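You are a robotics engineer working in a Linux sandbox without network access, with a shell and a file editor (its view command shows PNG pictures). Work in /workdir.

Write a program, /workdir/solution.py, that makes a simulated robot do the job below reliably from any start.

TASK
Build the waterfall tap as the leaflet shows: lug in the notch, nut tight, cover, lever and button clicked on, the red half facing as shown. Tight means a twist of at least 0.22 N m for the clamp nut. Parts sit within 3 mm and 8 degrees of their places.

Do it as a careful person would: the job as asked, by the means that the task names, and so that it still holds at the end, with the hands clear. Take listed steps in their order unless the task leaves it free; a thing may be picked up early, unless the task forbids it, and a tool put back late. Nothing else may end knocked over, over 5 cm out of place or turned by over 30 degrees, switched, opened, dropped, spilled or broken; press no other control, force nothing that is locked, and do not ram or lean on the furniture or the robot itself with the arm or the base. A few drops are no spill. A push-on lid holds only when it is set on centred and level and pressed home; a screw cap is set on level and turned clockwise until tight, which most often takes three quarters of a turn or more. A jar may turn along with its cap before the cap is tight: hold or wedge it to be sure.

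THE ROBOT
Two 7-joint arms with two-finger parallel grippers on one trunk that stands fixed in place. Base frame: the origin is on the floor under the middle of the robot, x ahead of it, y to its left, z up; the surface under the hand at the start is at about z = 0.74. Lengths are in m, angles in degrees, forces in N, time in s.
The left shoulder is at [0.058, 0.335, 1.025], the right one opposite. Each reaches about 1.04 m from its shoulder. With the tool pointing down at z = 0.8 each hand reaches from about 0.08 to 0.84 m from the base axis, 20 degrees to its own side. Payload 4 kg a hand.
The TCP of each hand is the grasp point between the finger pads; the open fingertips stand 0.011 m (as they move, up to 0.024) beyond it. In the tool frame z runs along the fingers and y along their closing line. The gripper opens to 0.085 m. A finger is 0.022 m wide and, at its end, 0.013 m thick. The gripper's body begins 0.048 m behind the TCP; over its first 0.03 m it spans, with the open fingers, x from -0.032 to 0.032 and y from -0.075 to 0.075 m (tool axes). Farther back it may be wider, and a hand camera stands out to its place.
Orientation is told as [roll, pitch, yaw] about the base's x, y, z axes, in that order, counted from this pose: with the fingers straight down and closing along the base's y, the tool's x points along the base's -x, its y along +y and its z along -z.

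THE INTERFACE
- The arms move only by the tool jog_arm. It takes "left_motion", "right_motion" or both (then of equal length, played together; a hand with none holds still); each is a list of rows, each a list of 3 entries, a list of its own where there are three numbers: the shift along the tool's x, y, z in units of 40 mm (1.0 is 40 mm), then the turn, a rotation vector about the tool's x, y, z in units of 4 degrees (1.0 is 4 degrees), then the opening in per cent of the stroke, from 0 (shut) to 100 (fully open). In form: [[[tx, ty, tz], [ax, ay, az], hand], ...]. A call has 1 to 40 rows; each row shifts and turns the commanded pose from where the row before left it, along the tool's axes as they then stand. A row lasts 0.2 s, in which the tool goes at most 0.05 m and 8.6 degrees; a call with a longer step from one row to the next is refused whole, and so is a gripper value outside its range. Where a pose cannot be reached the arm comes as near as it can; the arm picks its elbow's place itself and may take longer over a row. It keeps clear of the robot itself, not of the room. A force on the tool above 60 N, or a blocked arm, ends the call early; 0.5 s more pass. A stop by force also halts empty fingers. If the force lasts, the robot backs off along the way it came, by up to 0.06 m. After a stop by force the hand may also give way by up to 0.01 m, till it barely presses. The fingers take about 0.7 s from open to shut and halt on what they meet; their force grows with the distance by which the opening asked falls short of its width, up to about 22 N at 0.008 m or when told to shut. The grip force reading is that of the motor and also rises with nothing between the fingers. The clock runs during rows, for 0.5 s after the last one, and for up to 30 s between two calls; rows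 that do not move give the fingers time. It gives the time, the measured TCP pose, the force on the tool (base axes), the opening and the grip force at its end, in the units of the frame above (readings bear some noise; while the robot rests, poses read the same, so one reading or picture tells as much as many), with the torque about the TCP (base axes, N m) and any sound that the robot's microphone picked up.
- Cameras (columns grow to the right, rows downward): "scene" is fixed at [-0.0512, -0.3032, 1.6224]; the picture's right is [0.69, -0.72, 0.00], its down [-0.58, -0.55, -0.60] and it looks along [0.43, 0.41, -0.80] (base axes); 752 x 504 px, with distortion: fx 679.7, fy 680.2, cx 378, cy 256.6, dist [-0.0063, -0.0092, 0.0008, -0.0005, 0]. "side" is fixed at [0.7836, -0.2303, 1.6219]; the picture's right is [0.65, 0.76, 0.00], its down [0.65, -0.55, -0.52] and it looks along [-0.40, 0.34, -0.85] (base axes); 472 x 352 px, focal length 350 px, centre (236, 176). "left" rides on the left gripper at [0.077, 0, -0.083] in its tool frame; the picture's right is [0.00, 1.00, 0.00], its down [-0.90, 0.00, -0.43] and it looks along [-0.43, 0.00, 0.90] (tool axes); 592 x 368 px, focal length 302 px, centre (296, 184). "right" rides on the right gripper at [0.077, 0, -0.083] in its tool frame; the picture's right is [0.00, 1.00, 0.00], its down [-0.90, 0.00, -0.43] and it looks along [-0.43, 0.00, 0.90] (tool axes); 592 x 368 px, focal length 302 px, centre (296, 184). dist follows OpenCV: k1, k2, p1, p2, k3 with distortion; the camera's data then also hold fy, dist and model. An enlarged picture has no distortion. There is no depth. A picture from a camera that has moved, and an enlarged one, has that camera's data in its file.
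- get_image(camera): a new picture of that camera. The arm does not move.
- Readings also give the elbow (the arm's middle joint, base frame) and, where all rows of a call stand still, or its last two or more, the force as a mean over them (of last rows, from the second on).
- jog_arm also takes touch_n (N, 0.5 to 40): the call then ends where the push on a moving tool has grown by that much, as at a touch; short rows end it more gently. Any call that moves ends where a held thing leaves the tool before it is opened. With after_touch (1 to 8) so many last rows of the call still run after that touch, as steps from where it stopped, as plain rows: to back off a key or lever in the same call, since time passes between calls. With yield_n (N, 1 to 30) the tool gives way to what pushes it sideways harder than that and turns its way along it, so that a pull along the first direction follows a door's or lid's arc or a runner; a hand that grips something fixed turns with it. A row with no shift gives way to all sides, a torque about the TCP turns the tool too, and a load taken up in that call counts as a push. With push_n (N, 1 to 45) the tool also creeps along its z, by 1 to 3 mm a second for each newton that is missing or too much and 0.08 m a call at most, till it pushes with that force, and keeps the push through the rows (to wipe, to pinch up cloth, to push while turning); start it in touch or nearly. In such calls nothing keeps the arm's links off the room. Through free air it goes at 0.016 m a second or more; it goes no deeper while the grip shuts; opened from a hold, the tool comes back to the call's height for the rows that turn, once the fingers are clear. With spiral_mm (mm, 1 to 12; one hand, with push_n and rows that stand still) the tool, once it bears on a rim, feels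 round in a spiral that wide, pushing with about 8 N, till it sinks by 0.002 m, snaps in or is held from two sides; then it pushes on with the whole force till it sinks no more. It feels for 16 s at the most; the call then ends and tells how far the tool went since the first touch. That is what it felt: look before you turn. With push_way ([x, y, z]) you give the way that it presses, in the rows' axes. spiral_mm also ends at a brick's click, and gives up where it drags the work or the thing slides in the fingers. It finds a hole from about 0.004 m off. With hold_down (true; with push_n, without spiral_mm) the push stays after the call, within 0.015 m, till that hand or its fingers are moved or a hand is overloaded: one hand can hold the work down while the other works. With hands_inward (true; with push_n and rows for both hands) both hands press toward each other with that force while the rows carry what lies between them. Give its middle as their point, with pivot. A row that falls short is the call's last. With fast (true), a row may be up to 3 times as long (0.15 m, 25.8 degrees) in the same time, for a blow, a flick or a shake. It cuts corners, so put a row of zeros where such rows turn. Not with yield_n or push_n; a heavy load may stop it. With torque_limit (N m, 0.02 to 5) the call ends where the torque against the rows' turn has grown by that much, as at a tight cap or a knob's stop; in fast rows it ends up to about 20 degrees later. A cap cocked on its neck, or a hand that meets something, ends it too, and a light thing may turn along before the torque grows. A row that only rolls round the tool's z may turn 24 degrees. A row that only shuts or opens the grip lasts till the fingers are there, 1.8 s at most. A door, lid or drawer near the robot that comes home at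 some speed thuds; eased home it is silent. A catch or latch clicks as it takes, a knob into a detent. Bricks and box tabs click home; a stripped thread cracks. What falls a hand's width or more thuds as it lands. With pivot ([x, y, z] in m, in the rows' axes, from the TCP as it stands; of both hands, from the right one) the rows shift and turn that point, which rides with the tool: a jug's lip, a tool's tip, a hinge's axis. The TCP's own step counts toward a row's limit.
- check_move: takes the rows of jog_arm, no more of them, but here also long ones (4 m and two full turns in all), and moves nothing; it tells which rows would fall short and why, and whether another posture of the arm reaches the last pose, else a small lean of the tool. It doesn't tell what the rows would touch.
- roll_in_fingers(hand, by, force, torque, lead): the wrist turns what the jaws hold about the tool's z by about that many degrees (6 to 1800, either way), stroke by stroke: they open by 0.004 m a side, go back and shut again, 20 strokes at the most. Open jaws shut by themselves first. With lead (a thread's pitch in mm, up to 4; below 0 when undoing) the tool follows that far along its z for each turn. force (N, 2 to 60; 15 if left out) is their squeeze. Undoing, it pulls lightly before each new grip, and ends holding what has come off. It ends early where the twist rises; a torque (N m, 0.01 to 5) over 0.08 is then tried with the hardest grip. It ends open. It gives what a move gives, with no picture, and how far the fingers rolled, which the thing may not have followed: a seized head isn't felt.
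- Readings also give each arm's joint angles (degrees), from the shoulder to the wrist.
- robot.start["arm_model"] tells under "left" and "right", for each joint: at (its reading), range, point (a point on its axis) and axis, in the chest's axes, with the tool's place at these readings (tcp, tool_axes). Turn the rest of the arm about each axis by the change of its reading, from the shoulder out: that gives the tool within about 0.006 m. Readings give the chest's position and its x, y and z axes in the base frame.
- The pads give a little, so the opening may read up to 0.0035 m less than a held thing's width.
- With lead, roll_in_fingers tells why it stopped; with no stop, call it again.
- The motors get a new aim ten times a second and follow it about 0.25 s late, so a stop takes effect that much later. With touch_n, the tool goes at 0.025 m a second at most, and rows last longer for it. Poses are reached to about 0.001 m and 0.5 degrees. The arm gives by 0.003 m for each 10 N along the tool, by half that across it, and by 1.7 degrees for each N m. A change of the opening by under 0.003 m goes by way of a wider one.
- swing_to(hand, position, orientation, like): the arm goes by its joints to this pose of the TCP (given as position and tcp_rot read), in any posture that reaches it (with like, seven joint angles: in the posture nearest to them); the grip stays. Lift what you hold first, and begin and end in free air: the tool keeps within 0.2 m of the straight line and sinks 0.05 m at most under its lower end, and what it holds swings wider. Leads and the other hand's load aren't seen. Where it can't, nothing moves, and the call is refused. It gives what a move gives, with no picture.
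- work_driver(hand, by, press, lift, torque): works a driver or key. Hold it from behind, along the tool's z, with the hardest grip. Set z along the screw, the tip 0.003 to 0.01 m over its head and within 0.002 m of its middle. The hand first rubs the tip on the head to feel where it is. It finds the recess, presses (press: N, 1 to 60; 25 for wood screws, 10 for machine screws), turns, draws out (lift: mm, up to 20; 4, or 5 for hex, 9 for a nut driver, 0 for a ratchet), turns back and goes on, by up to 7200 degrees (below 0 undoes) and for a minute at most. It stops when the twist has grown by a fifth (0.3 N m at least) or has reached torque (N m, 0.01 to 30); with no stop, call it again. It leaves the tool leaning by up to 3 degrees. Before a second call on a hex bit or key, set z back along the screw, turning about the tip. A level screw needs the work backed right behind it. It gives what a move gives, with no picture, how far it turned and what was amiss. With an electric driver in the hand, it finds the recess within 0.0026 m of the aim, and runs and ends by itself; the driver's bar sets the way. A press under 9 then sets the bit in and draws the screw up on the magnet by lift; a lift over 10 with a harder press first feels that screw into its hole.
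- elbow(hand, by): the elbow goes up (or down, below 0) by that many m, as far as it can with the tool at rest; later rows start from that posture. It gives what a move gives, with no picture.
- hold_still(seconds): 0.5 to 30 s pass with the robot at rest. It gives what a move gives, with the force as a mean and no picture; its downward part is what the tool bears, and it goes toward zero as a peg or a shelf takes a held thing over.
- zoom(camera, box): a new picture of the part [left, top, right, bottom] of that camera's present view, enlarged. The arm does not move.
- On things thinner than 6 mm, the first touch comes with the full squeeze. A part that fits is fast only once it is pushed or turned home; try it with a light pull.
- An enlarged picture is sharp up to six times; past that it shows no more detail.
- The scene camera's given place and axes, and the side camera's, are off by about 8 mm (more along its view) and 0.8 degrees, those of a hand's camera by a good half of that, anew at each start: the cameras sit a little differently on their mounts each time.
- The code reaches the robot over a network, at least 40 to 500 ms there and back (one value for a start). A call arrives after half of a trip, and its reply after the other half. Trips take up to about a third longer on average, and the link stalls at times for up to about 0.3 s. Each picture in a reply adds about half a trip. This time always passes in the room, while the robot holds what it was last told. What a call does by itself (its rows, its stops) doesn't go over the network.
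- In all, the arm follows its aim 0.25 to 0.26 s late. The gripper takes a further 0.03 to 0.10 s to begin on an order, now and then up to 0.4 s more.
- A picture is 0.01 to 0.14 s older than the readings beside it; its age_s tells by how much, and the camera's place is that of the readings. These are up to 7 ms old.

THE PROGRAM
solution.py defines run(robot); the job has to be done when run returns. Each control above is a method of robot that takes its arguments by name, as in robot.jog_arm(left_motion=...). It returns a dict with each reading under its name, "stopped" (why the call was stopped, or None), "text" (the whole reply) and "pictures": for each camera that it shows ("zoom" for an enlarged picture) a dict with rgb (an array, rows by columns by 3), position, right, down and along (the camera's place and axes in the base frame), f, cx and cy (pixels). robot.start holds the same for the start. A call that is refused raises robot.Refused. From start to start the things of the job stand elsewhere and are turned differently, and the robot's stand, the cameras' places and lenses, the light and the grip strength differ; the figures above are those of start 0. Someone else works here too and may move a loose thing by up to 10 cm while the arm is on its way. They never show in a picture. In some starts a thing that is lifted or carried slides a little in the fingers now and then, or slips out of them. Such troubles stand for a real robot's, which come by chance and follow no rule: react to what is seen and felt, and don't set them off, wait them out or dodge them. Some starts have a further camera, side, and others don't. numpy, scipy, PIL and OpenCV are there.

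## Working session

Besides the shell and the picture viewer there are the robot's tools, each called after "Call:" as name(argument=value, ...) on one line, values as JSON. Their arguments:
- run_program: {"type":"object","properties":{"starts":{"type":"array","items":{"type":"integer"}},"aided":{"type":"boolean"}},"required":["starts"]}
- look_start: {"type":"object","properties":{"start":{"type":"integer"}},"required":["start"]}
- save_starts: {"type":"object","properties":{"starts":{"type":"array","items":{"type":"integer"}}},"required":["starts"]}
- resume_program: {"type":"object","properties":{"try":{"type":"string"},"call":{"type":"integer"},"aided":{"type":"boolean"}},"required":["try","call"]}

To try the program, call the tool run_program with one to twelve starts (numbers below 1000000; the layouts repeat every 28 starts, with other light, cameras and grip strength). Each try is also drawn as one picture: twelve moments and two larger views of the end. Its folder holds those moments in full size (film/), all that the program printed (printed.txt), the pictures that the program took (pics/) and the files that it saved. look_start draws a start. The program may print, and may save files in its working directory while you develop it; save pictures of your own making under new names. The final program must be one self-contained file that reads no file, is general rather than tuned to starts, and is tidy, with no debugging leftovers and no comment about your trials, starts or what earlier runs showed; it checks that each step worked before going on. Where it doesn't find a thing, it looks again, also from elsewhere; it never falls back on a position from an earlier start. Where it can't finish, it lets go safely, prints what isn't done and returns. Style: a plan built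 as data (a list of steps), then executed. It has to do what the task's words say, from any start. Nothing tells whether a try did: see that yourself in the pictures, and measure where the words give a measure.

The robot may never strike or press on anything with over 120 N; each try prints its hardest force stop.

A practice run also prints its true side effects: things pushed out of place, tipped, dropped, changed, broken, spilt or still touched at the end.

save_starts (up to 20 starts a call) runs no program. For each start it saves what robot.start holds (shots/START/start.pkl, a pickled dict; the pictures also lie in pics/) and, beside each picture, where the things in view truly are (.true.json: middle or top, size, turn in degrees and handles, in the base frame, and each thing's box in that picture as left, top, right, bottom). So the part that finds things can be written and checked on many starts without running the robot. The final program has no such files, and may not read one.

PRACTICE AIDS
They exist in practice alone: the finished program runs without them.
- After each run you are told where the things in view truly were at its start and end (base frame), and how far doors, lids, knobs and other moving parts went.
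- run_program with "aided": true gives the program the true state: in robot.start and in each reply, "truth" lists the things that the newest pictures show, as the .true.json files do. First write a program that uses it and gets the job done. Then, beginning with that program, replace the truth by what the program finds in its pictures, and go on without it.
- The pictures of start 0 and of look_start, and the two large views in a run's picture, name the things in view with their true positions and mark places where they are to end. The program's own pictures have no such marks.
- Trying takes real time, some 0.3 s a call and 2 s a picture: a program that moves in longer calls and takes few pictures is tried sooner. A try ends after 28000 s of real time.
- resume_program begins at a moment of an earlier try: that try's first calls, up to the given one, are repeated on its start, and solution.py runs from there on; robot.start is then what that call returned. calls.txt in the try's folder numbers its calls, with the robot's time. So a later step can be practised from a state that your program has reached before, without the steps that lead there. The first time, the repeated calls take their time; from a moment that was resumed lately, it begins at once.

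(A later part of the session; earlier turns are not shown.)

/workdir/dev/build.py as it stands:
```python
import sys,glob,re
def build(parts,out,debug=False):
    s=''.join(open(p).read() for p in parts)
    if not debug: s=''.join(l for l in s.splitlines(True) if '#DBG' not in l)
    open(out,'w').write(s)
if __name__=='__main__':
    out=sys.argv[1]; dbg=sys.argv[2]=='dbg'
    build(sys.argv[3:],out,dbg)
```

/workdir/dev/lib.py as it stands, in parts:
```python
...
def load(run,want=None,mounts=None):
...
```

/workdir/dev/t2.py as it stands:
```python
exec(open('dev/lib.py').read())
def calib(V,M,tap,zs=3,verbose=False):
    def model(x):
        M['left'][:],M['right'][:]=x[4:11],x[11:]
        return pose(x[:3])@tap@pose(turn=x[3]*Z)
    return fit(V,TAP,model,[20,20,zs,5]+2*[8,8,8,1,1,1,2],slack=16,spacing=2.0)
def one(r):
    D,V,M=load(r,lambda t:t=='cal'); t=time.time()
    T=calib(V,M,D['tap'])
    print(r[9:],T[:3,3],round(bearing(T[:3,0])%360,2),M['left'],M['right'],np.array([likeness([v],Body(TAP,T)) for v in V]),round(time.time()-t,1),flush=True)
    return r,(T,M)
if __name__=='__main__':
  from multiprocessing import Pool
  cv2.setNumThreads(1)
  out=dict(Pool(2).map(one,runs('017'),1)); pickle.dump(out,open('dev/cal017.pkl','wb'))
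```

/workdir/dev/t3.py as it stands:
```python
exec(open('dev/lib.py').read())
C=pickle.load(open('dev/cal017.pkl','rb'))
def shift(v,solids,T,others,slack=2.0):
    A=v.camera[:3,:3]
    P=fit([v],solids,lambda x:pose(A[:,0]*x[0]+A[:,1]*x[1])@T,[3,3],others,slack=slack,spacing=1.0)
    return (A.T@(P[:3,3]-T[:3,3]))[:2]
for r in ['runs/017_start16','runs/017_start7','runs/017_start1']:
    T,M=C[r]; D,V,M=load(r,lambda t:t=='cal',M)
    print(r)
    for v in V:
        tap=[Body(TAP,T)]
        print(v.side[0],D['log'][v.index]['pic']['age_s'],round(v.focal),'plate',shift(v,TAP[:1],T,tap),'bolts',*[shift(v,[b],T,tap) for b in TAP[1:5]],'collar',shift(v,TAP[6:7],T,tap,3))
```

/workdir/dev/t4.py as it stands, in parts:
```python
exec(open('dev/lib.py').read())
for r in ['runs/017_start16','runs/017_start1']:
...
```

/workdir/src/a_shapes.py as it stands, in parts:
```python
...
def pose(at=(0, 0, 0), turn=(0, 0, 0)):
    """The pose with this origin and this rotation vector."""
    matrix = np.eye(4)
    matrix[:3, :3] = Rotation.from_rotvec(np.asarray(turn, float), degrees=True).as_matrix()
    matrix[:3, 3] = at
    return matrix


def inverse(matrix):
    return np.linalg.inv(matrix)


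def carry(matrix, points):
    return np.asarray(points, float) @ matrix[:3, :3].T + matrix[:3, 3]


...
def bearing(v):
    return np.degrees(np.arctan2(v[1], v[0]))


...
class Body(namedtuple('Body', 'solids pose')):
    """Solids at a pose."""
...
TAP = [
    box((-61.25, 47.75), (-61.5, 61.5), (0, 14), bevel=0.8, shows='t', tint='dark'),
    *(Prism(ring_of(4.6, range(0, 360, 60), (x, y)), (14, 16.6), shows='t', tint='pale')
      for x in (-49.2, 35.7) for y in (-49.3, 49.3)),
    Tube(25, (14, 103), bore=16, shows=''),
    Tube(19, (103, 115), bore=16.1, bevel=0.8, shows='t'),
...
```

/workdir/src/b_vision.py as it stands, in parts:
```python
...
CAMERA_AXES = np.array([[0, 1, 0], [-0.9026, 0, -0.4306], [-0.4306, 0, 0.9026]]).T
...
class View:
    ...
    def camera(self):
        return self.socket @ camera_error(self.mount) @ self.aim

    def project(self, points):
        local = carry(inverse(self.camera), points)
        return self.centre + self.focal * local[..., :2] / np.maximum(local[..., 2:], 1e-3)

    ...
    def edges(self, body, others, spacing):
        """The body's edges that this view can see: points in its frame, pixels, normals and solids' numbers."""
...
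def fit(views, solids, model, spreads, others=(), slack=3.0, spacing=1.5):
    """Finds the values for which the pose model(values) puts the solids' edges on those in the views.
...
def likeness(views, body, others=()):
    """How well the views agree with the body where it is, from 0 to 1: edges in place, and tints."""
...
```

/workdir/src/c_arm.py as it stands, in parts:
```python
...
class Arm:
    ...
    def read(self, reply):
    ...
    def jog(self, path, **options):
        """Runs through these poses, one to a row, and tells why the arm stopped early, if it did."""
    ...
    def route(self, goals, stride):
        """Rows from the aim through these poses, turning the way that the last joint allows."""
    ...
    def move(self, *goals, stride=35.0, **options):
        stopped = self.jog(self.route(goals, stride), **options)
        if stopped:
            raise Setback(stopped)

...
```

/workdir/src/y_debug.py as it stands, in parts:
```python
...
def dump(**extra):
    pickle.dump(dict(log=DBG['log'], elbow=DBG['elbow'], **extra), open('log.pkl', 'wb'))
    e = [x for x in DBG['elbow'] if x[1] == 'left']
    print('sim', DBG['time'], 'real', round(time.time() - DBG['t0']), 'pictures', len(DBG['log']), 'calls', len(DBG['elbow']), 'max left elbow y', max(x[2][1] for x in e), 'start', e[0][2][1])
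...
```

Call:
run_program(starts=[1], aided=true)

```text
start 1: the program ran to its end; ended at 148 s after 80 calls; force stops 0; side effects: none; picture: runs/018_start1/film.png
truly, at the start (base frame, m): flow comb middle [0.454, 0.184, 0.753], turned -122.0 degrees; tap cartridge middle [0.358, 0.172, 0.775], turned -72.0 degrees; pop-up rod middle [0.549, 0.177, 0.79], turned -104.0 degrees; clamp nut middle [0.43, 0.114, 0.748], turned 6.0 degrees; dome cover middle [0.523, -0.148, 0.753], turned -103.0 degrees; mixer lever middle [0.384, -0.165, 0.752], turned 101.0 degrees; red and blue index button middle [0.462, -0.073, 0.747], turned 63.0 degrees; rod stand middle [0.549, 0.179, 0.756], turned -104.0 degrees; leaflet middle [0.76, 0.135, 0.873], turned -77.0 degrees
truly, at the end (base frame, m): flow comb middle [0.454, 0.184, 0.753], turned -122.0 degrees; tap cartridge middle [0.358, 0.172, 0.775], turned -72.0 degrees; pop-up rod middle [0.549, 0.177, 0.79], turned -104.0 degrees; clamp nut middle [0.43, 0.114, 0.748], turned 6.0 degrees; dome cover middle [0.523, -0.148, 0.753], turned -103.0 degrees; mixer lever middle [0.384, -0.165, 0.752], turned 101.0 degrees; red and blue index button middle [0.462, -0.073, 0.747], turned 63.0 degrees; rod stand middle [0.549, 0.179, 0.756], turned -104.0 degrees; leaflet middle [0.76, 0.135, 0.873], turned -77.0 degrees
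plain  [ 1.4 -0.2 -1. ] [-0.3  0.  -0.1] | [ 1.5  0.  -1.1] [-0.2  0.1  0.1] | [ 1.5  0.  -1. ] [-0.2  0.1  0.1] | [ 1.5  0.  -1. ] [-0.2  0.1  0.1]
plain  [-0.1  0.5  1.6] [-0.2  0.  -0.3] | [0.2 0.5 1.9] [-0.2  0.  -0.1] | [0.2 0.5 1.8] [-0.2  0.1 -0.1] | [0.2 0.5 1.8] [-0.2  0.1 -0.1]
plain  [0.1 0.  0.2] [0.1 0.  0.1] | [-0.   0.4 -0.1] [ 0.2 -0.  -0.1] | [ 0.1  0.3 -0. ] [ 0.1 -0.  -0.1] | [-0.   0.4  0. ] [ 0.1 -0.  -0.1]
plain  [ 0.   0.5 -0. ] [-0.2 -0.1 -0.3] | [-0.   0.6  0.1] [-0.2 -0.1 -0.1] | [-0.   0.6  0. ] [-0.2 -0.1 -0.1] | [-0.   0.6  0. ] [-0.2 -0.1 -0.1]
still3 [0.8 0.7 0.6] [ 0.2 -0.2 -0.1] | [0.8 0.7 0.5] [ 0.2 -0.2 -0.2] | [0.8 0.7 0.5] [ 0.2 -0.2 -0.2] | [0.8 0.7 0.5] [ 0.2 -0.2 -0.2]
still3 [0.4 1.5 0.6] [-0.1  0.  -0.2] | [0.4 1.5 0.6] [-0.1  0.  -0.2] | [0.4 1.5 0.6] [-0.1  0.  -0.2] | [0.4 1.5 0.6] [-0.1  0.  -0.2]
still3 [-0.6  0.1  0.7] [0. 0. 0.] | [-0.6  0.2  0.6] [0. 0. 0.] | [-0.6  0.2  0.7] [0. 0. 0.] | [-0.6  0.2  0.7] [0. 0. 0.]
still3 [-0.9  0.3  1.5] [-0.1 -0.   0.1] | [-0.9  0.3  1.5] [-0.1 -0.   0.1] | [-0.9  0.3  1.5] [-0.1 -0.   0.1] | [-0.9  0.3  1.5] [-0.1 -0.   0.1]
still8 [-0.5  0.2  0.6] [-0.  -0.1 -0.1] | [-0.4  0.2  0.7] [-0.1 -0.1 -0.1] | [-0.3  0.2  0.7] [-0.  -0.1 -0.1] | [-0.4  0.1  0.7] [-0.  -0.1 -0.1]
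still8 [0.3 0.3 0.8] [-0.3  0.  -0. ] | [0.3 0.3 0.8] [-0.3  0.  -0. ] | [0.4 0.4 0.8] [-0.3  0.  -0. ] | [0.3 0.4 0.8] [-0.3  0.  -0. ]
still8 [-0.6  0.1  0. ] [ 0.  -0.1 -0. ] | [-0.6  0.1  0. ] [ 0.  -0.1 -0. ] | [-0.6  0.1  0. ] [ 0.  -0.1 -0. ] | [-0.6  0.1  0. ] [ 0.  -0.1 -0. ]
still8 [-0.5 -0.7  0.7] [-0.2 -0.   0.2] | [-0.5 -0.7  0.7] [-0.2 -0.   0.2] | [-0.5 -0.7  0.7] [-0.2 -0.   0.2] | [-0.5 -0.7  0.7] [-0.2 -0.   0.2]
creep6 [-0.1 -0.5  0.7] [ 0.   0.1 -0.1] | [-0.  -0.4  0.6] [ 0.   0.1 -0.1] | [-0.  -0.4  0.6] [ 0.   0.1 -0.1] | [-0.  -0.4  0.6] [ 0.   0.1 -0.1]
creep6 [-0.6  0.4 -0.3] [-0.2  0.1  0.1] | [-0.5  0.5 -0.4] [-0.2  0.1  0.1] | [-0.5  0.5 -0.4] [-0.2  0.1  0.1] | [-0.5  0.4 -0.4] [-0.2  0.1  0.1]
creep6 [-0.3  0.5 -0.7] [ 0.1 -0.2 -0.1] | [-0.3  0.5 -0.7] [ 0.1 -0.2 -0.1] | [-0.3  0.5 -0.7] [ 0.1 -0.2 -0.1] | [-0.3  0.5 -0.7] [ 0.1 -0.2 -0.1]
creep6 [ 0.6  0.6 -1.1] [-0.2  0.1  0.1] | [ 0.7  0.6 -1.4] [-0.2  0.1  0.1] | [ 0.6  0.6 -1.3] [-0.2  0.1  0.1] | [ 0.6  0.6 -1.3] [-0.2  0.1  0.1]
```

```bash
cd /workdir; python3 - <<'E'
s=open('src/c_arm.py').read()
s=s.replace('''        stopped = self.jog(self.route(goals, stride), **options)
''','''        """Goes through these poses and comes to rest at the last."""
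        stopped = self.jog(self.route(goals, stride) + [goals[-1]] * 3, **options)
''')
open('src/c_arm.py','w').write(s)
E
python3 dev/build.py solution.py dbg src/a_shapes.py src/b_vision.py src/c_arm.py src/y_debug.py dev/collect1.py
```

```text
(no output)
```

Call:
run_program(starts=[1,4,5,6,9,11,12,13,14,16], aided=true)

```text
start 1: the program ran to its end; ended at 114 s after 63 calls; force stops 0; side effects: none; picture: runs/019_start1/film.png
truly, at the start (base frame, m): flow comb middle [0.454, 0.184, 0.753], turned -122.0 degrees; tap cartridge middle [0.358, 0.172, 0.775], turned -72.0 degrees; pop-up rod middle [0.549, 0.177, 0.79], turned -104.0 degrees; clamp nut middle [0.43, 0.114, 0.748], turned 6.0 degrees; dome cover middle [0.523, -0.148, 0.753], turned -103.0 degrees; mixer lever middle [0.384, -0.165, 0.752], turned 101.0 degrees; red and blue index button middle [0.462, -0.073, 0.747], turned 63.0 degrees; rod stand middle [0.549, 0.179, 0.756], turned -104.0 degrees; leaflet middle [0.76, 0.135, 0.873], turned -77.0 degrees
truly, at the end (base frame, m): flow comb middle [0.454, 0.184, 0.753], turned -122.0 degrees; tap cartridge middle [0.358, 0.172, 0.775], turned -72.0 degrees; pop-up rod middle [0.549, 0.177, 0.79], turned -104.0 degrees; clamp nut middle [0.43, 0.114, 0.748], turned 6.0 degrees; dome cover middle [0.523, -0.148, 0.753], turned -103.0 degrees; mixer lever middle [0.384, -0.165, 0.752], turned 101.0 degrees; red and blue index button middle [0.462, -0.073, 0.747], turned 63.0 degrees; rod stand middle [0.549, 0.179, 0.756], turned -104.0 degrees
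True True [(0.38, array([451.,  18.])), (0.37, array([457.,  18.]))]
True True True True sim 113.7 real 151 pictures 30 calls 35 max left elbow y 0.3651 start 0.3561

start 4: the program ran to its end; ended at 118 s after 63 calls; force stops 0; side effects: none; picture: runs/019_start4/film.png
truly, at the start (base frame, m): flow comb middle [0.504, 0.114, 0.753], turned 106.0 degrees; tap cartridge middle [0.337, -0.251, 0.775], turned -144.0 degrees; pop-up rod middle [0.453, 0.193, 0.79], turned -120.0 degrees; clamp nut middle [0.329, 0.072, 0.748], turned -159.0 degrees; dome cover middle [0.36, -0.167, 0.753], turned -118.0 degrees; mixer lever middle [0.53, -0.252, 0.752], turned -145.0 degrees; red and blue index button middle [0.336, 0.169, 0.747], turned 45.0 degrees; rod stand middle [0.453, 0.195, 0.756], turned -120.0 degrees; leaflet middle [0.712, 0.072, 0.873], turned -84.0 degrees
truly, at the end (base frame, m): flow comb middle [0.504, 0.114, 0.753], turned 106.0 degrees; tap cartridge middle [0.337, -0.251, 0.775], turned -144.0 degrees; pop-up rod middle [0.453, 0.193, 0.79], turned -120.0 degrees; clamp nut middle [0.329, 0.072, 0.748], turned -159.0 degrees; dome cover middle [0.36, -0.167, 0.753], turned -118.0 degrees; mixer lever middle [0.53, -0.252, 0.752], turned -145.0 degrees; red and blue index button middle [0.336, 0.169, 0.747], turned 45.0 degrees; rod stand middle [0.453, 0.195, 0.756], turned -120.0 degrees
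True True [(0.34, array([409., -27.])), (0.33, array([403., -36.]))]
True True True True sim 118.4 real 155 pictures 30 calls 35 max left elbow y 0.3839 start 0.3839

start 5: the program ran to its end; ended at 122 s after 63 calls; force stops 0; side effects: none; picture: runs/019_start5/film.png
truly, at the start (base frame, m): flow comb middle [0.442, 0.205, 0.753], turned -121.0 degrees; tap cartridge middle [0.409, 0.133, 0.775], turned 15.0 degrees; pop-up rod middle [0.335, 0.117, 0.79], turned -114.0 degrees; clamp nut middle [0.339, 0.274, 0.748], turned 59.0 degrees; dome cover middle [0.367, -0.185, 0.753], turned 10.0 degrees; mixer lever middle [0.448, -0.287, 0.752], turned -51.0 degrees; red and blue index button middle [0.394, -0.095, 0.747], turned -58.0 degrees; leaflet middle [0.734, 0.147, 0.873], turned -99.0 degrees; rod stand middle [0.335, 0.119, 0.756], turned -114.0 degrees
truly, at the end (base frame, m): flow comb middle [0.442, 0.205, 0.753], turned -121.0 degrees; tap cartridge middle [0.409, 0.133, 0.775], turned 15.0 degrees; pop-up rod middle [0.335, 0.117, 0.79], turned -114.0 degrees; clamp nut middle [0.339, 0.274, 0.748], turned 59.0 degrees; dome cover middle [0.367, -0.185, 0.753], turned 10.0 degrees; mixer lever middle [0.448, -0.287, 0.752], turned -51.0 degrees; red and blue index button middle [0.394, -0.095, 0.747], turned -58.0 degrees; rod stand middle [0.335, 0.119, 0.756], turned -114.0 degrees
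True True [(0.25, array([403.,  21.])), (0.31, array([412.,  15.]))]
True True True True sim 121.5 real 154 pictures 30 calls 35 max left elbow y 0.4223 start 0.4223

start 6: the program ran to its end; ended at 135 s after 63 calls; force stops 0; side effects: none; picture: runs/019_start6/film.png
truly, at the start (base frame, m): flow comb middle [0.414, -0.017, 0.753], turned 1.0 degrees; tap cartridge middle [0.533, 0.311, 0.775], turned 109.0 degrees; pop-up rod middle [0.682, 0.245, 0.79], turned -71.0 degrees; clamp nut middle [0.529, 0.194, 0.748], turned 179.0 degrees; dome cover middle [0.468, -0.105, 0.753], turned -5.0 degrees; mixer lever middle [0.52, -0.193, 0.752], turned -112.0 degrees; red and blue index button middle [0.694, -0.202, 0.747], turned 130.0 degrees; rod stand middle [0.681, 0.247, 0.756], turned -71.0 degrees
truly, at the end (base frame, m): flow comb middle [0.414, -0.017, 0.753], turned 1.0 degrees; tap cartridge middle [0.533, 0.311, 0.775], turned 109.0 degrees; pop-up rod middle [0.682, 0.245, 0.79], turned -71.0 degrees; clamp nut middle [0.529, 0.194, 0.748], turned 179.0 degrees; dome cover middle [0.468, -0.105, 0.753], turned -5.0 degrees; mixer lever middle [0.52, -0.193, 0.752], turned -112.0 degrees; red and blue index button middle [0.694, -0.202, 0.747], turned 130.0 degrees
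True True [(0.47, array([550.,  24.])), (0.51, array([553.,  18.]))]
True True True True sim 134.9 real 168 pictures 30 calls 35 max left elbow y 0.3491 start 0.3438

start 9: the program ran to its end; ended at 114 s after 63 calls; force stops 0; side effects: none; picture: runs/019_start9/film.png
truly, at the start (base frame, m): flow comb middle [0.501, 0.126, 0.753], turned 78.0 degrees; tap cartridge middle [0.403, -0.014, 0.775], turned -180.0 degrees; pop-up rod middle [0.589, 0.133, 0.79], turned -64.0 degrees; clamp nut middle [0.363, 0.058, 0.748], turned -143.0 degrees; dome cover middle [0.428, -0.202, 0.753], turned 146.0 degrees; mixer lever middle [0.603, 0.022, 0.752], turned -147.0 degrees; red and blue index button middle [0.514, 0.036, 0.747], turned -40.0 degrees; rod stand middle [0.588, 0.134, 0.756], turned -64.0 degrees; leaflet middle [0.828, -0.2, 0.873], turned -72.0 degrees
truly, at the end (base frame, m): flow comb middle [0.501, 0.126, 0.753], turned 78.0 degrees; tap cartridge middle [0.403, -0.014, 0.775], turned -180.0 degrees; pop-up rod middle [0.589, 0.133, 0.79], turned -64.0 degrees; clamp nut middle [0.363, 0.058, 0.748], turned -143.0 degrees; dome cover middle [0.428, -0.202, 0.753], turned 146.0 degrees; mixer lever middle [0.603, 0.022, 0.752], turned -147.0 degrees; red and blue index button middle [0.514, 0.036, 0.747], turned -40.0 degrees; rod stand middle [0.588, 0.134, 0.756], turned -64.0 degrees
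True True [(0.44, array([502., -81.])), (0.41, array([505., -78.]))]
True True True True sim 114.1 real 153 pictures 30 calls 35 max left elbow y 0.344 start 0.344

start 11: the program ran to its end; ended at 115 s after 63 calls; force stops 0; side effects: none; picture: runs/019_start11/film.png
truly, at the start (base frame, m): flow comb middle [0.517, 0.233, 0.753], turned 43.0 degrees; tap cartridge middle [0.421, 0.394, 0.775], turned -23.0 degrees; pop-up rod middle [0.361, 0.319, 0.79], turned -115.0 degrees; clamp nut middle [0.337, 0.181, 0.748], turned -23.0 degrees; dome cover middle [0.404, -0.163, 0.753], turned 136.0 degrees; mixer lever middle [0.51, -0.186, 0.752], turned -128.0 degrees; red and blue index button middle [0.482, -0.023, 0.747], turned 124.0 degrees; rod stand middle [0.361, 0.321, 0.756], turned -115.0 degrees; leaflet middle [0.713, -0.012, 0.873], turned -94.0 degrees
truly, at the end (base frame, m): flow comb middle [0.517, 0.233, 0.753], turned 43.0 degrees; tap cartridge middle [0.421, 0.394, 0.775], turned -23.0 degrees; pop-up rod middle [0.361, 0.319, 0.79], turned -115.0 degrees; clamp nut middle [0.337, 0.181, 0.748], turned -23.0 degrees; dome cover middle [0.404, -0.163, 0.753], turned 136.0 degrees; mixer lever middle [0.51, -0.186, 0.752], turned -128.0 degrees; red and blue index button middle [0.482, -0.023, 0.747], turned 124.0 degrees; rod stand middle [0.361, 0.321, 0.756], turned -115.0 degrees
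True True [(0.42, array([454.,  72.])), (0.37, array([454.,  72.]))]
True True True True sim 115.1 real 152 pictures 30 calls 35 max left elbow y 0.5409 start 0.5409

start 12: the program ran to its end; ended at 116 s after 63 calls; force stops 0; side effects: none; picture: runs/019_start12/film.png
truly, at the start (base frame, m): flow comb middle [0.379, -0.209, 0.753], turned -171.0 degrees; tap cartridge middle [0.363, 0.07, 0.775], turned 174.0 degrees; pop-up rod middle [0.432, 0.116, 0.79], turned -79.0 degrees; clamp nut middle [0.274, 0.03, 0.748], turned 39.0 degrees; dome cover middle [0.466, -0.286, 0.753], turned -94.0 degrees; mixer lever middle [0.293, -0.235, 0.752], turned 102.0 degrees; red and blue index button middle [0.551, -0.058, 0.747], turned 47.0 degrees; rod stand middle [0.431, 0.118, 0.756], turned -79.0 degrees; leaflet middle [0.734, -0.176, 0.873], turned -78.0 degrees
truly, at the end (base frame, m): flow comb middle [0.379, -0.209, 0.753], turned -171.0 degrees; tap cartridge middle [0.363, 0.07, 0.775], turned 174.0 degrees; pop-up rod middle [0.432, 0.116, 0.79], turned -79.0 degrees; clamp nut middle [0.274, 0.03, 0.748], turned 39.0 degrees; dome cover middle [0.466, -0.286, 0.753], turned -94.0 degrees; mixer lever middle [0.293, -0.235, 0.752], turned 102.0 degrees; red and blue index button middle [0.551, -0.058, 0.747], turned 47.0 degrees; rod stand middle [0.431, 0.118, 0.756], turned -79.0 degrees
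True True [(0.28, array([409., -78.])), (0.49, array([400., -81.]))]
True True True False sim 115.8 real 155 pictures 30 calls 35 max left elbow y 0.3497 start 0.2938

start 13: the program ran to its end; ended at 135 s after 63 calls; force stops 0; side effects: none; picture: runs/019_start13/film.png
truly, at the start (base frame, m): flow comb middle [0.389, -0.157, 0.753], turned 21.0 degrees; tap cartridge middle [0.546, -0.202, 0.775], turned 45.0 degrees; pop-up rod middle [0.364, 0.139, 0.79], turned -127.0 degrees; clamp nut middle [0.566, 0.14, 0.748], turned -87.0 degrees; dome cover middle [0.581, -0.096, 0.753], turned -90.0 degrees; mixer lever middle [0.413, -0.277, 0.752], turned -111.0 degrees; red and blue index button middle [0.594, -0.283, 0.747], turned 22.0 degrees; rod stand middle [0.365, 0.14, 0.756], turned -127.0 degrees; leaflet middle [0.783, -0.087, 0.873], turned -84.0 degrees
truly, at the end (base frame, m): flow comb middle [0.389, -0.157, 0.753], turned 21.0 degrees; tap cartridge middle [0.546, -0.202, 0.775], turned 45.0 degrees; pop-up rod middle [0.364, 0.139, 0.79], turned -127.0 degrees; clamp nut middle [0.566, 0.14, 0.748], turned -87.0 degrees; dome cover middle [0.581, -0.096, 0.753], turned -90.0 degrees; mixer lever middle [0.413, -0.277, 0.752], turned -111.0 degrees; red and blue index button middle [0.594, -0.283, 0.747], turned 22.0 degrees; rod stand middle [0.365, 0.14, 0.756], turned -127.0 degrees
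True True [(0.37, array([454., -81.])), (0.44, array([457., -84.]))]
True True True True sim 134.8 real 173 pictures 30 calls 35 max left elbow y 0.3482 start 0.2849

start 14: the program ran to its end; ended at 129 s after 63 calls; force stops 0; side effects: none; picture: runs/019_start14/film.png
truly, at the start (base frame, m): flow comb middle [0.429, 0.184, 0.753], turned -112.0 degrees; tap cartridge middle [0.464, 0.087, 0.775], turned 26.0 degrees; pop-up rod middle [0.629, 0.126, 0.79], turned -70.0 degrees; clamp nut middle [0.383, 0.054, 0.748], turned -2.0 degrees; dome cover middle [0.565, -0.146, 0.753], turned 17.0 degrees; mixer lever middle [0.457, -0.279, 0.752], turned 49.0 degrees; red and blue index button middle [0.446, -0.181, 0.747], turned 115.0 degrees; rod stand middle [0.628, 0.128, 0.756], turned -70.0 degrees; leaflet middle [0.821, 0.09, 0.873], turned -77.0 degrees
truly, at the end (base frame, m): flow comb middle [0.429, 0.184, 0.753], turned -112.0 degrees; tap cartridge middle [0.464, 0.087, 0.775], turned 26.0 degrees; pop-up rod middle [0.629, 0.126, 0.79], turned -70.0 degrees; clamp nut middle [0.383, 0.054, 0.748], turned -2.0 degrees; dome cover middle [0.565, -0.146, 0.753], turned 17.0 degrees; mixer lever middle [0.457, -0.279, 0.752], turned 49.0 degrees; red and blue index button middle [0.446, -0.181, 0.747], turned 115.0 degrees
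True True [(0.4, array([508., -33.])), (0.47, array([505., -33.]))]
True True True True sim 128.6 real 164 pictures 30 calls 35 max left elbow y 0.3522 start 0.3405

start 16: the program ran to its end; ended at 125 s after 63 calls; force stops 0; side effects: none; picture: runs/019_start16/film.png
truly, at the start (base frame, m): flow comb middle [0.516, -0.014, 0.753], turned -1.0 degrees; tap cartridge middle [0.629, 0.231, 0.775], turned -170.0 degrees; pop-up rod middle [0.745, 0.153, 0.79], turned -75.0 degrees; clamp nut middle [0.616, 0.066, 0.748], turned 149.0 degrees; dome cover middle [0.562, -0.22, 0.753], turned -86.0 degrees; mixer lever middle [0.664, -0.238, 0.752], turned -77.0 degrees; red and blue index button middle [0.568, -0.109, 0.747], turned -14.0 degrees; rod stand middle [0.744, 0.154, 0.756], turned -75.0 degrees
truly, at the end (base frame, m): flow comb middle [0.516, -0.014, 0.753], turned -1.0 degrees; tap cartridge middle [0.629, 0.231, 0.775], turned -170.0 degrees; pop-up rod middle [0.745, 0.153, 0.79], turned -75.0 degrees; clamp nut middle [0.616, 0.066, 0.748], turned 149.0 degrees; dome cover middle [0.562, -0.22, 0.753], turned -86.0 degrees; mixer lever middle [0.664, -0.238, 0.752], turned -77.0 degrees; red and blue index button middle [0.568, -0.109, 0.747], turned -14.0 degrees
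True True [(0.32, array([652., -75.])), (0.49, array([652., -84.]))]
True True True True sim 124.5 real 158 pictures 30 calls 35 max left elbow y 0.3324 start 0.3324
```

```bash
cd /workdir; export OMP_NUM_THREADS=1 OPENBLAS_NUM_THREADS=1; sed -i "s/runs('017')/runs(sys.argv[1])/; s/'dev\/cal017.pkl'/f'dev\/cal{sys.argv[1]}.pkl'/" dev/t2.py; python3 dev/t2.py 019; sed -i "s/cal017/cal019/; s/\['runs.017_start16.*\]:/['runs\/019_start16','runs\/019_start1']:/" dev/t3.py; python3 dev/t3.py
```

```text
start4 [405.66 -30.91  -0.41] 180.13 [-0.46  0.6  -0.49 -0.21  0.01 -0.37  1.76] [ 0.15  0.25  8.27  0.19  0.08  0.04 -2.29] [0.81 0.8  0.82 0.82 0.79 0.81 0.78 0.84 0.79 0.82] 10.7
start1 [454.93  19.52  -0.06] 180.13 [ 3.22 -1.05  1.79 -0.05  0.28 -0.2   1.86] [-9.16 -5.27 19.54  0.28  0.07 -0.47 -2.58] [0.78 0.79 0.8  0.81 0.83 0.8  0.77 0.81 0.76 0.82] 11.0
start5 [405.46  20.3    0.38] 179.79 [ 1.09 -1.79 -0.64  0.    0.51  0.13  1.12] [-0.57  2.42 -1.28  0.31 -0.08  0.23 -2.16] [0.79 0.81 0.78 0.81 0.8  0.76 0.75 0.84 0.74 0.83] 9.2
start6 [555.48  19.67   1.11] 179.97 [ 4.11 -2.01 -5.75 -0.31  0.44  0.07  1.5 ] [ 3.59 -2.03 -7.94 -0.25  0.43 -0.49  1.99] [0.8  0.82 0.83 0.84 0.82 0.77 0.73 0.8  0.66 0.83] 8.9
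start9 [505.03 -80.22   0.48] 179.96 [ 4.63 -4.3  -5.93  0.12  0.44  0.22  1.63] [-4.37 -1.02 12.75 -0.32 -0.37  0.12 -1.65] [0.78 0.8  0.8  0.83 0.8  0.78 0.73 0.8  0.77 0.8 ] 8.9
start11 [455.75  69.97   0.27] 180.12 [ 2.83  1.27 -1.03  0.23  0.38  0.03  0.94] [-2.45 -1.3  15.77  0.11  0.18 -0.4  -2.46] [0.8  0.82 0.77 0.85 0.78 0.77 0.78 0.83 0.79 0.82] 9.2
start13 [454.94 -80.16  -0.67] 180.27 [-3.88  1.64  9.12  0.59  0.38 -0.27 -1.8 ] [-6.53 -3.87  4.15 -0.24  0.27 -0.02 -1.87] [0.79 0.78 0.82 0.8  0.8  0.78 0.76 0.83 0.73 0.81] 6.9
start12 [404.6  -80.02  -0.08] 180.22 [ 0.87  3.14 -0.83 -0.03 -0.31  0.    2.24] [-5.11 -0.95 14.66 -0.43  0.27  0.22 -3.13] [0.8  0.81 0.82 0.84 0.8  0.8  0.77 0.84 0.75 0.8 ] 9.4
start14 [504.87 -30.31   0.63] 180.09 [-2.74  1.18 10.83  0.37 -0.46 -0.06 -0.54] [-7.02 -2.98 12.92  0.06  0.05 -0.03 -2.22] [0.77 0.8  0.85 0.84 0.82 0.81 0.78 0.85 0.78 0.8 ] 8.5
start16 [655.24 -80.59  -0.38] 180.19 [ 4.03  5.03  0.13 -0.04  0.52  0.34  2.03] [-1.33 -0.27 -2.21  0.21  0.56 -0.52  1.45] [0.81 0.79 0.88 0.8  0.79 0.82 0.7  0.83 0.79 0.83] 8.0
runs/019_start16
l 0.034 578 plate [ 0.42 -0.25] bolts [0.28 0.09] [ 0.24 -0.03] [ 0.62 -0.1 ] [ 0.09 -0.26] collar [ 0.47 -0.01]
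l 0.043 647 plate [ 0.31 -0.76] bolts [ 0.02 -0.76] [-0.01 -0.81] [-0.08 -0.56] [-0.01 -0.78] collar [-0.1  -0.19]
l 0.016 826 plate [-0.    0.04] bolts [-0.05  0.18] [-0.04 -0.  ] [-0.1   0.14] [-0.04  0.11] collar [-0.14  0.38]
l 0.03 626 plate [ 0.15 -1.49] bolts [-0.1  -1.18] [ 0.14 -1.12] [-0.08 -1.17] [ 0.01 -1.09] collar [-0.18 -0.26]
l 0.045 558 plate [-0.03  0.25] bolts [ 0.16 -0.68] [ 0.02 -0.14] [-0.38 -0.5 ] [-0.02  0.21] collar [-0.01  0.2 ]
r 0.05 576 plate [-0.06 -0.41] bolts [-0.05 -0.01] [-0.07  0.03] [ 0.06 -0.12] [-0.18  0.06] collar [-0.02  0.1 ]
r 0.053 647 plate [-0.32  0.64] bolts [0.33 0.33] [0. 0.] [0.36 0.25] [0. 0.] collar [-0.    0.02]
r 0.046 826 plate [0.07 0.04] bolts [-0.1  0.3] [0.01 0.48] [-0.13  0.46] [-0.01  0.54] collar [0.01 0.48]
r 0.029 628 plate [-0.01 -0.15] bolts [-0.25 -0.33] [ 0.07 -0.43] [0. 0.] [-0.01 -0.36] collar [0.08 0.01]
r 0.045 558 plate [-0.22 -1.07] bolts [-0.12 -0.07] [-0.16 -0.16] [-0.13  0.21] [-0.06 -0.09] collar [0.06 0.03]
runs/019_start1
l 0.11 576 plate [ 0.14 -0.  ] bolts [ 0.04 -0.31] [0.14 0.63] [0.27 0.62] [0.1  0.49] collar [0.32 0.39]
l 0.112 649 plate [-0.03 -0.02] bolts [-0.13 -0.07] [-0.41 -0.06] [-0.42 -0.02] [-0.48 -0.07] collar [-0.26  0.1 ]
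l 0.119 826 plate [0.67 0.55] bolts [-0.36  0.59] [-0.36  0.34] [-0.44  0.63] [-0.4   0.39] collar [-0.07  0.24]
l 0.133 623 plate [0.09 0.06] bolts [-0.24 -0.58] [-0.11 -0.61] [0. 0.] [-0.3  -0.81] collar [-0.21 -0.29]
l 0.115 555 plate [-0.1  -0.91] bolts [ 0.02 -0.18] [ 0.23 -0.18] [-0.11 -0.  ] [0. 0.] collar [-0.05  0.  ]
r 0.134 578 plate [-0.16 -0.1 ] bolts [0.32 0.09] [-0.4   0.13] [ 0.11 -0.23] [-0.29 -0.22] collar [-0.11  0.  ]
r 0.113 647 plate [-0.97 -0.29] bolts [ 0.6  -0.49] [0.12 0.56] [ 0.09 -0.31] [-0.16  0.19] collar [-0.12  0.01]
r 0.126 822 plate [0.04 0.29] bolts [ 0.09 -1.29] [ 1.   -0.16] [-1.   -0.56] [-0.09  0.52] collar [-0.19  0.6 ]
r 0.129 626 plate [-0.05 -0.2 ] bolts [-0.2   0.05] [0.26 0.06] [-0.6   0.52] [0.52 0.25] collar [ 0.26 -0.08]
r 0.132 554 plate [ 0.06 -0.4 ] bolts [-0.12  0.23] [0.25 0.2 ] [0. 0.] [0.45 0.09] collar [0.41 0.28]
```

```bash
cd /workdir; cat > dev/t5.py <<'E'
exec(open('dev/lib.py').read())
C=pickle.load(open('dev/cal019.pkl','rb'))
F=[(TAP[i],np.r_[TAP[i].corners.mean(0),16.6]) for i in range(1,5)]+[(TAP[6],np.array([0,0,115.]))]
def one(r):
    T,M=C[r]; D,V,M=load(r,lambda t:t=='cal',M); obs=[]
    for n,v in enumerate(V):
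        A=v.camera[:3,:3]
        for j,(s,c) in enumerate(F):
            full=len(s.edges(Z*500,1.0)); got=len(v.edges(Body([s],T),[Body(TAP,T)],1.0)[0])
            if got<0.85*full: continue
            P=fit([v],[s],lambda x:pose(A[:,0]*x[0]+A[:,1]*x[1])@T,[3,3],[Body(TAP,T)] if 0 else [],slack=3,spacing=1.0)
            uv=v.project(carry(P,c)); d=(v.aim[:3,:3]@np.r_[(uv-v.centre)/v.focal,1])@CAMERA_AXES
            obs.append((v.side,n,j,v.socket@pose(v.aim[:3,3]),d[:2]/d[2],likeness([v],Body([s],P))))
    return r,(T,M,obs)
from multiprocessing import Pool
cv2.setNumThreads(1)
pickle.dump(dict(Pool(2).map(one,list(C),1)),open('dev/obs019.pkl','wb'))
E
cat > dev/t6.py <<'E'
exec(open('dev/lib.py').read())
from scipy.optimize import least_squares
O=pickle.load(open('dev/obs019.pkl','rb'))
F=np.array([np.r_[TAP[i].corners.mean(0),16.6] for i in range(1,5)]+[[0,0,115.]])
names=['f','cx','cy','k1','asp','collar']
def ba(r,side,free,show=False):
    T,M,obs=O[r]; obs=[o for o in obs if o[0]==side]
    def res(x):
        e=dict.fromkeys(names,0); e.update(zip(free,x[10:]))
        P=pose(x[:3])@T@pose(turn=x[3]*Z); out=[]
        for _,n,j,S,d,l in obs:
            q=carry(inverse(S@pose(x[4:7],x[7:10])),carry(P,F[j]+(j==4)*e['collar']*Z))@CAMERA_AXES
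            u=q[:2]/q[2]; u=u*(1+0.01*e['f']+0.01*e['k1']*(u@u))*[1,1+0.01*e['asp']]+0.01*np.array([e['cx'],e['cy']])
            out.append((u-d)*q[2])
        return np.concatenate(out)
    s=least_squares(res,np.zeros(10+len(free)),loss='soft_l1',f_scale=0.2)
    if show: print(r[9:],side[0],(T[:3,3]+s.x[:3]),round(bearing(T[:3,0])%360+s.x[3],2),s.x[4:],round(np.sqrt(np.mean(s.fun**2)),3))
    return np.sqrt(np.mean(s.fun**2))
for free in ([],['f'],['f','collar'],['f','k1'],['f','cx','cy'],['f','asp'],['f','k1','cx','cy']):
    print(free,np.array([ba(r,s,free) for r in O for s in ('left','right')]))
for r in O:
    for s in ('left','right'): ba(r,s,sys.argv[1:],True)
E
export OMP_NUM_THREADS=1 OPENBLAS_NUM_THREADS=1; python3 dev/t5.py; python3 dev/t6.py f
```

```text
[] [0.19 0.17 0.27 0.21 0.28 0.24 0.23 0.26 0.14 0.22 0.26 0.2  0.27 0.25 0.19 0.16 0.23 0.23 0.17 0.19]
['f'] [0.17 0.17 0.25 0.21 0.26 0.23 0.22 0.24 0.12 0.22 0.25 0.2  0.26 0.24 0.18 0.14 0.22 0.22 0.17 0.17]
['f', 'collar'] [0.17 0.16 0.25 0.21 0.26 0.23 0.22 0.24 0.12 0.21 0.25 0.2  0.26 0.22 0.18 0.14 0.21 0.22 0.17 0.17]
['f', 'k1'] [0.17 0.16 0.25 0.21 0.26 0.22 0.22 0.24 0.12 0.21 0.25 0.2  0.25 0.24 0.19 0.12 0.21 0.22 0.16 0.17]
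['f', 'cx', 'cy'] [0.16 0.16 0.25 0.21 0.25 0.21 0.21 0.23 0.12 0.2  0.23 0.2  0.25 0.23 0.18 0.11 0.2  0.21 0.16 0.17]
['f', 'asp'] [0.16 0.17 0.24 0.2  0.24 0.22 0.22 0.23 0.12 0.22 0.24 0.2  0.25 0.24 0.18 0.14 0.22 0.22 0.17 0.16]
['f', 'k1', 'cx', 'cy'] [0.16 0.16 0.24 0.2  0.23 0.21 0.2  0.23 0.12 0.2  0.22 0.19 0.25 0.23 0.18 0.11 0.2  0.21 0.16 0.17]
start1 l [455.18  19.78   1.43] 179.73 [ 3.16 -0.57  0.94 -0.09  0.27  0.24  1.57] 0.168
start1 r [454.73  19.47   0.11] 180.11 [-6.55 -5.41 12.73  0.25  0.23 -0.46  0.64] 0.167
start4 l [405.59 -30.76   1.1 ] 179.87 [-0.41  0.93 -1.85 -0.22  0.02 -0.16  1.59] 0.253
start4 r [405.6  -30.96  -0.2 ] 180.11 [ 3.59 -0.09  1.04  0.12  0.09  0.04  0.76] 0.21
start5 l [405.46  20.58   2.13] 179.56 [ 2.24 -1.69 -4.22 -0.06  0.51  0.39  1.65] 0.258
start5 r [405.99  20.06  -0.74] 180.28 [ 3.25  0.06 -8.39  0.05 -0.02 -0.38  0.98] 0.23
start6 l [555.44  19.74   1.67] 179.73 [ 3.26 -2.07 -4.45 -0.38  0.44  0.23  0.92] 0.224
start6 r [556.03  19.71  -0.39] 180.01 [ 2.39 -3.25 -5.62 -0.45  0.56 -0.59  1.43] 0.239
start9 l [505.05 -80.21   1.41] 179.79 [ 4.07 -4.11 -5.9   0.12  0.49  0.35  1.14] 0.123
start9 r [505.22 -79.92  -0.54] 180.11 [-3.93 -0.14  8.71 -0.03  0.12  0.04  0.65] 0.218
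start11 l [455.54  70.12   2.2 ] 179.67 [ 2.65  1.75 -3.63  0.21  0.55  0.44  1.22] 0.249
start11 r [456.    70.09   0.05] 179.99 [ 0.55 -1.52  9.35  0.05  0.27 -0.37  0.47] 0.203
start12 l [404.51 -80.05   1.13] 179.66 [-0.62  3.4   0.85 -0.11 -0.26  0.46  1.13] 0.255
start12 r [404.55 -79.73  -0.55] 179.93 [-2.3  -0.7   7.49 -0.44  0.51  0.47  0.44] 0.244
start13 l [454.96 -79.95   1.  ] 179.92 [-0.2   1.8   0.66  0.51  0.32  0.06  1.05] 0.184
start13 r [454.79 -80.13  -0.95] 179.98 [-4.04 -4.14 -1.66 -0.3   0.38  0.11  1.03] 0.138
start14 l [505.01 -30.07   2.38] 179.54 [-0.44  2.27  5.17  0.43 -0.49  0.51  1.2 ] 0.216
start14 r [504.71 -30.01   0.27] 179.79 [-4.33 -2.48  6.57  0.08  0.2   0.28  0.89] 0.224
start16 l [654.77 -79.97   3.22] 179.58 [ 2.2   5.3   1.53 -0.14  0.44  0.9   0.35] 0.171
start16 r [655.32 -80.71  -0.4 ] 180.23 [-2.28 -0.68 -1.57  0.14  0.69 -0.58  1.21] 0.17
```

```bash
cd /workdir; cat > dev/t7.py <<'E'
exec(open('dev/lib.py').read())
from scipy.optimize import least_squares
from scipy.sparse import lil_matrix
O=pickle.load(open('dev/obs019.pkl','rb')); R=list(O)
F=np.array([np.r_[TAP[i].corners.mean(0),16.6] for i in range(1,5)]+[[0,0,115.]])
G=6;K=15
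rows=[(i,o) for i,r in enumerate(R) for o in O[r][2]]
idx=np.array([i for i,o in rows]); side=np.array([o[0]=='right' for i,o in rows]).astype(int); J=np.array([o[2] for i,o in rows]); N=np.array([o[1] for i,o in rows])
Si=np.array([inverse(o[3]) for i,o in rows]); Dd=np.array([o[4] for i,o in rows])
def res(x,usef):
    f=F.copy(); f[:2,0]+=x[0]; f[2:4,0]+=x[1]; f[:4,1]+=np.sign(f[:4,1])*x[2]; f[:4,2]+=x[3]; f[4,2]+=x[4]
    y=x[G:].reshape(-1,K)
    P=np.array([pose([*y[i,:2],-O[r][0][2,3]])@O[r][0]@pose(turn=y[i,2]*Z) for i,r in enumerate(R)])
    Mi=np.array([[inverse(pose(y[i,3+6*s:6+6*s],y[i,6+6*s:9+6*s])) for s in (0,1)] for i in range(len(R))])
    q=np.einsum('nij,nj->ni',Mi[idx,side]@Si@P[idx],np.c_[f[J],np.ones(len(J))])[:,:3]@CAMERA_AXES
    return ((q[:,:2]/q[:,2:]*(1+0.01*x[5]*usef)-Dd)*q[:,2:]).ravel()
for usef in (0,1):
    s=least_squares(res,np.zeros(G+K*len(R)),args=(usef,),loss='soft_l1',f_scale=0.2,max_nfev=30)
    print('geom',s.x[:G],'rms',np.sqrt(np.mean(s.fun**2)))
    y=s.x[G:].reshape(-1,K); e=s.fun.reshape(-1,2)
    if usef==0:
        for i,r in enumerate(R): print(r[9:],O[r][0][:2,3]+y[i,:2],round(bearing(O[r][0][:3,0])%360+y[i,2],2),y[i,3:])
    for n in range(10): print(n,'bolts',e[(N==n)&(J<4)].mean(0),e[(N==n)&(J<4)].std(0),'collar',e[(N==n)&(J==4)].mean(0),e[(N==n)&(J==4)].std(0))
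E
python3 dev/t7.py
```

```text
geom [-0.78  0.39  0.73  0.45  1.35  2.84] rms 0.1736336785588063
start1 [454.76  19.56] 180.21 [ 3.32 -1.81  2.61 -0.19  0.08 -0.27 -5.58 -5.72 10.47  0.22  0.1  -0.56]
start4 [405.35 -30.96] 180.08 [-0.23  0.44 -0.64 -0.26 -0.17 -0.38  4.55  0.25 -1.08  0.17 -0.05  0.08]
start5 [405.38  20.25] 180.06 [  1.71  -2.3   -1.87  -0.02   0.42  -0.12   4.52   1.5  -10.72   0.23  -0.27  -0.09]
start6 [555.51  19.71] 179.9 [ 3.76 -1.95 -4.57 -0.31  0.35  0.07  3.49 -2.32 -6.25 -0.31  0.24 -0.45]
start9 [504.91 -80.16] 180.04 [ 4.93 -4.34 -5.45  0.16  0.27  0.11 -2.05 -0.14  5.72 -0.06 -0.18  0.12]
start11 [455.58  69.97] 180.02 [ 2.88  1.61 -2.52  0.27  0.43  0.1   2.38 -1.27  6.56  0.11  0.03 -0.37]
start12 [404.39 -79.97] 179.89 [ 0.16  3.19  0.8  -0.09 -0.46  0.23 -0.43 -0.85  3.98 -0.5   0.27  0.52]
start13 [454.61 -80.01] 180.01 [ 0.41  1.55  0.39  0.48  0.17 -0.07 -3.3  -4.   -3.88 -0.28  0.2   0.13]
start14 [504.64 -30.14] 179.99 [ 0.14  1.51  6.5   0.4  -0.69  0.01 -3.33 -3.16  5.07  0.01  0.01  0.08]
start16 [655.01 -80.43] 180.0 [ 3.28  5.01  1.45 -0.1   0.35  0.49 -1.62  0.19 -2.81  0.23  0.51 -0.32]
0 bolts [-0.03 -0.04] [0.17 0.21] collar [-0.05 -0.06] [0.13 0.18]
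1 bolts [-0.03  0.02] [0.14 0.15] collar [-0.01 -0.  ] [0.22 0.14]
2 bolts [ 0.01 -0.03] [0.07 0.09] collar [-0.05  0.  ] [0.17 0.2 ]
3 bolts [0.04 0.04] [0.14 0.15] collar [ 0.08 -0.09] [0.12 0.18]
4 bolts [0.01 0.02] [0.17 0.14] collar [0.01 0.04] [0.25 0.18]
5 bolts [-0.03 -0.03] [0.15 0.23] collar [ 0.04 -0.15] [0.13 0.16]
6 bolts [ 0.01 -0.03] [0.21 0.24] collar [ 0.09 -0.01] [0.22 0.12]
7 bolts [ 0.   -0.02] [0.06 0.1 ] collar [0.12 0.08] [0.22 0.19]
8 bolts [-0.04 -0.03] [0.17 0.23] collar [-0.2   0.03] [0.16 0.19]
9 bolts [-0.01  0.06] [0.21 0.14] collar [0.03 0.08] [0.24 0.14]
geom [-0.79  0.41  0.75  0.46  1.29 -0.25] rms 0.17294006443789836
0 bolts [-0.03 -0.04] [0.17 0.21] collar [-0.05 -0.05] [0.13 0.18]
1 bolts [-0.04  0.01] [0.14 0.16] collar [-0.    0.02] [0.22 0.15]
2 bolts [ 0.01 -0.01] [0.07 0.09] collar [-0.05 -0.01] [0.17 0.19]
3 bolts [0.04 0.02] [0.13 0.15] collar [ 0.09 -0.07] [0.12 0.18]
4 bolts [0.01 0.02] [0.17 0.14] collar [0.01 0.06] [0.24 0.18]
5 bolts [-0.03 -0.03] [0.14 0.23] collar [ 0.04 -0.13] [0.13 0.16]
6 bolts [ 0.01 -0.03] [0.21 0.23] collar [ 0.06 -0.01] [0.22 0.11]
7 bolts [ 0.   -0.02] [0.07 0.11] collar [0.13 0.06] [0.22 0.18]
8 bolts [-0.04 -0.05] [0.17 0.23] collar [-0.19  0.01] [0.16 0.19]
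9 bolts [-0.01  0.06] [0.2  0.14] collar [0.03 0.1 ] [0.23 0.14]
```

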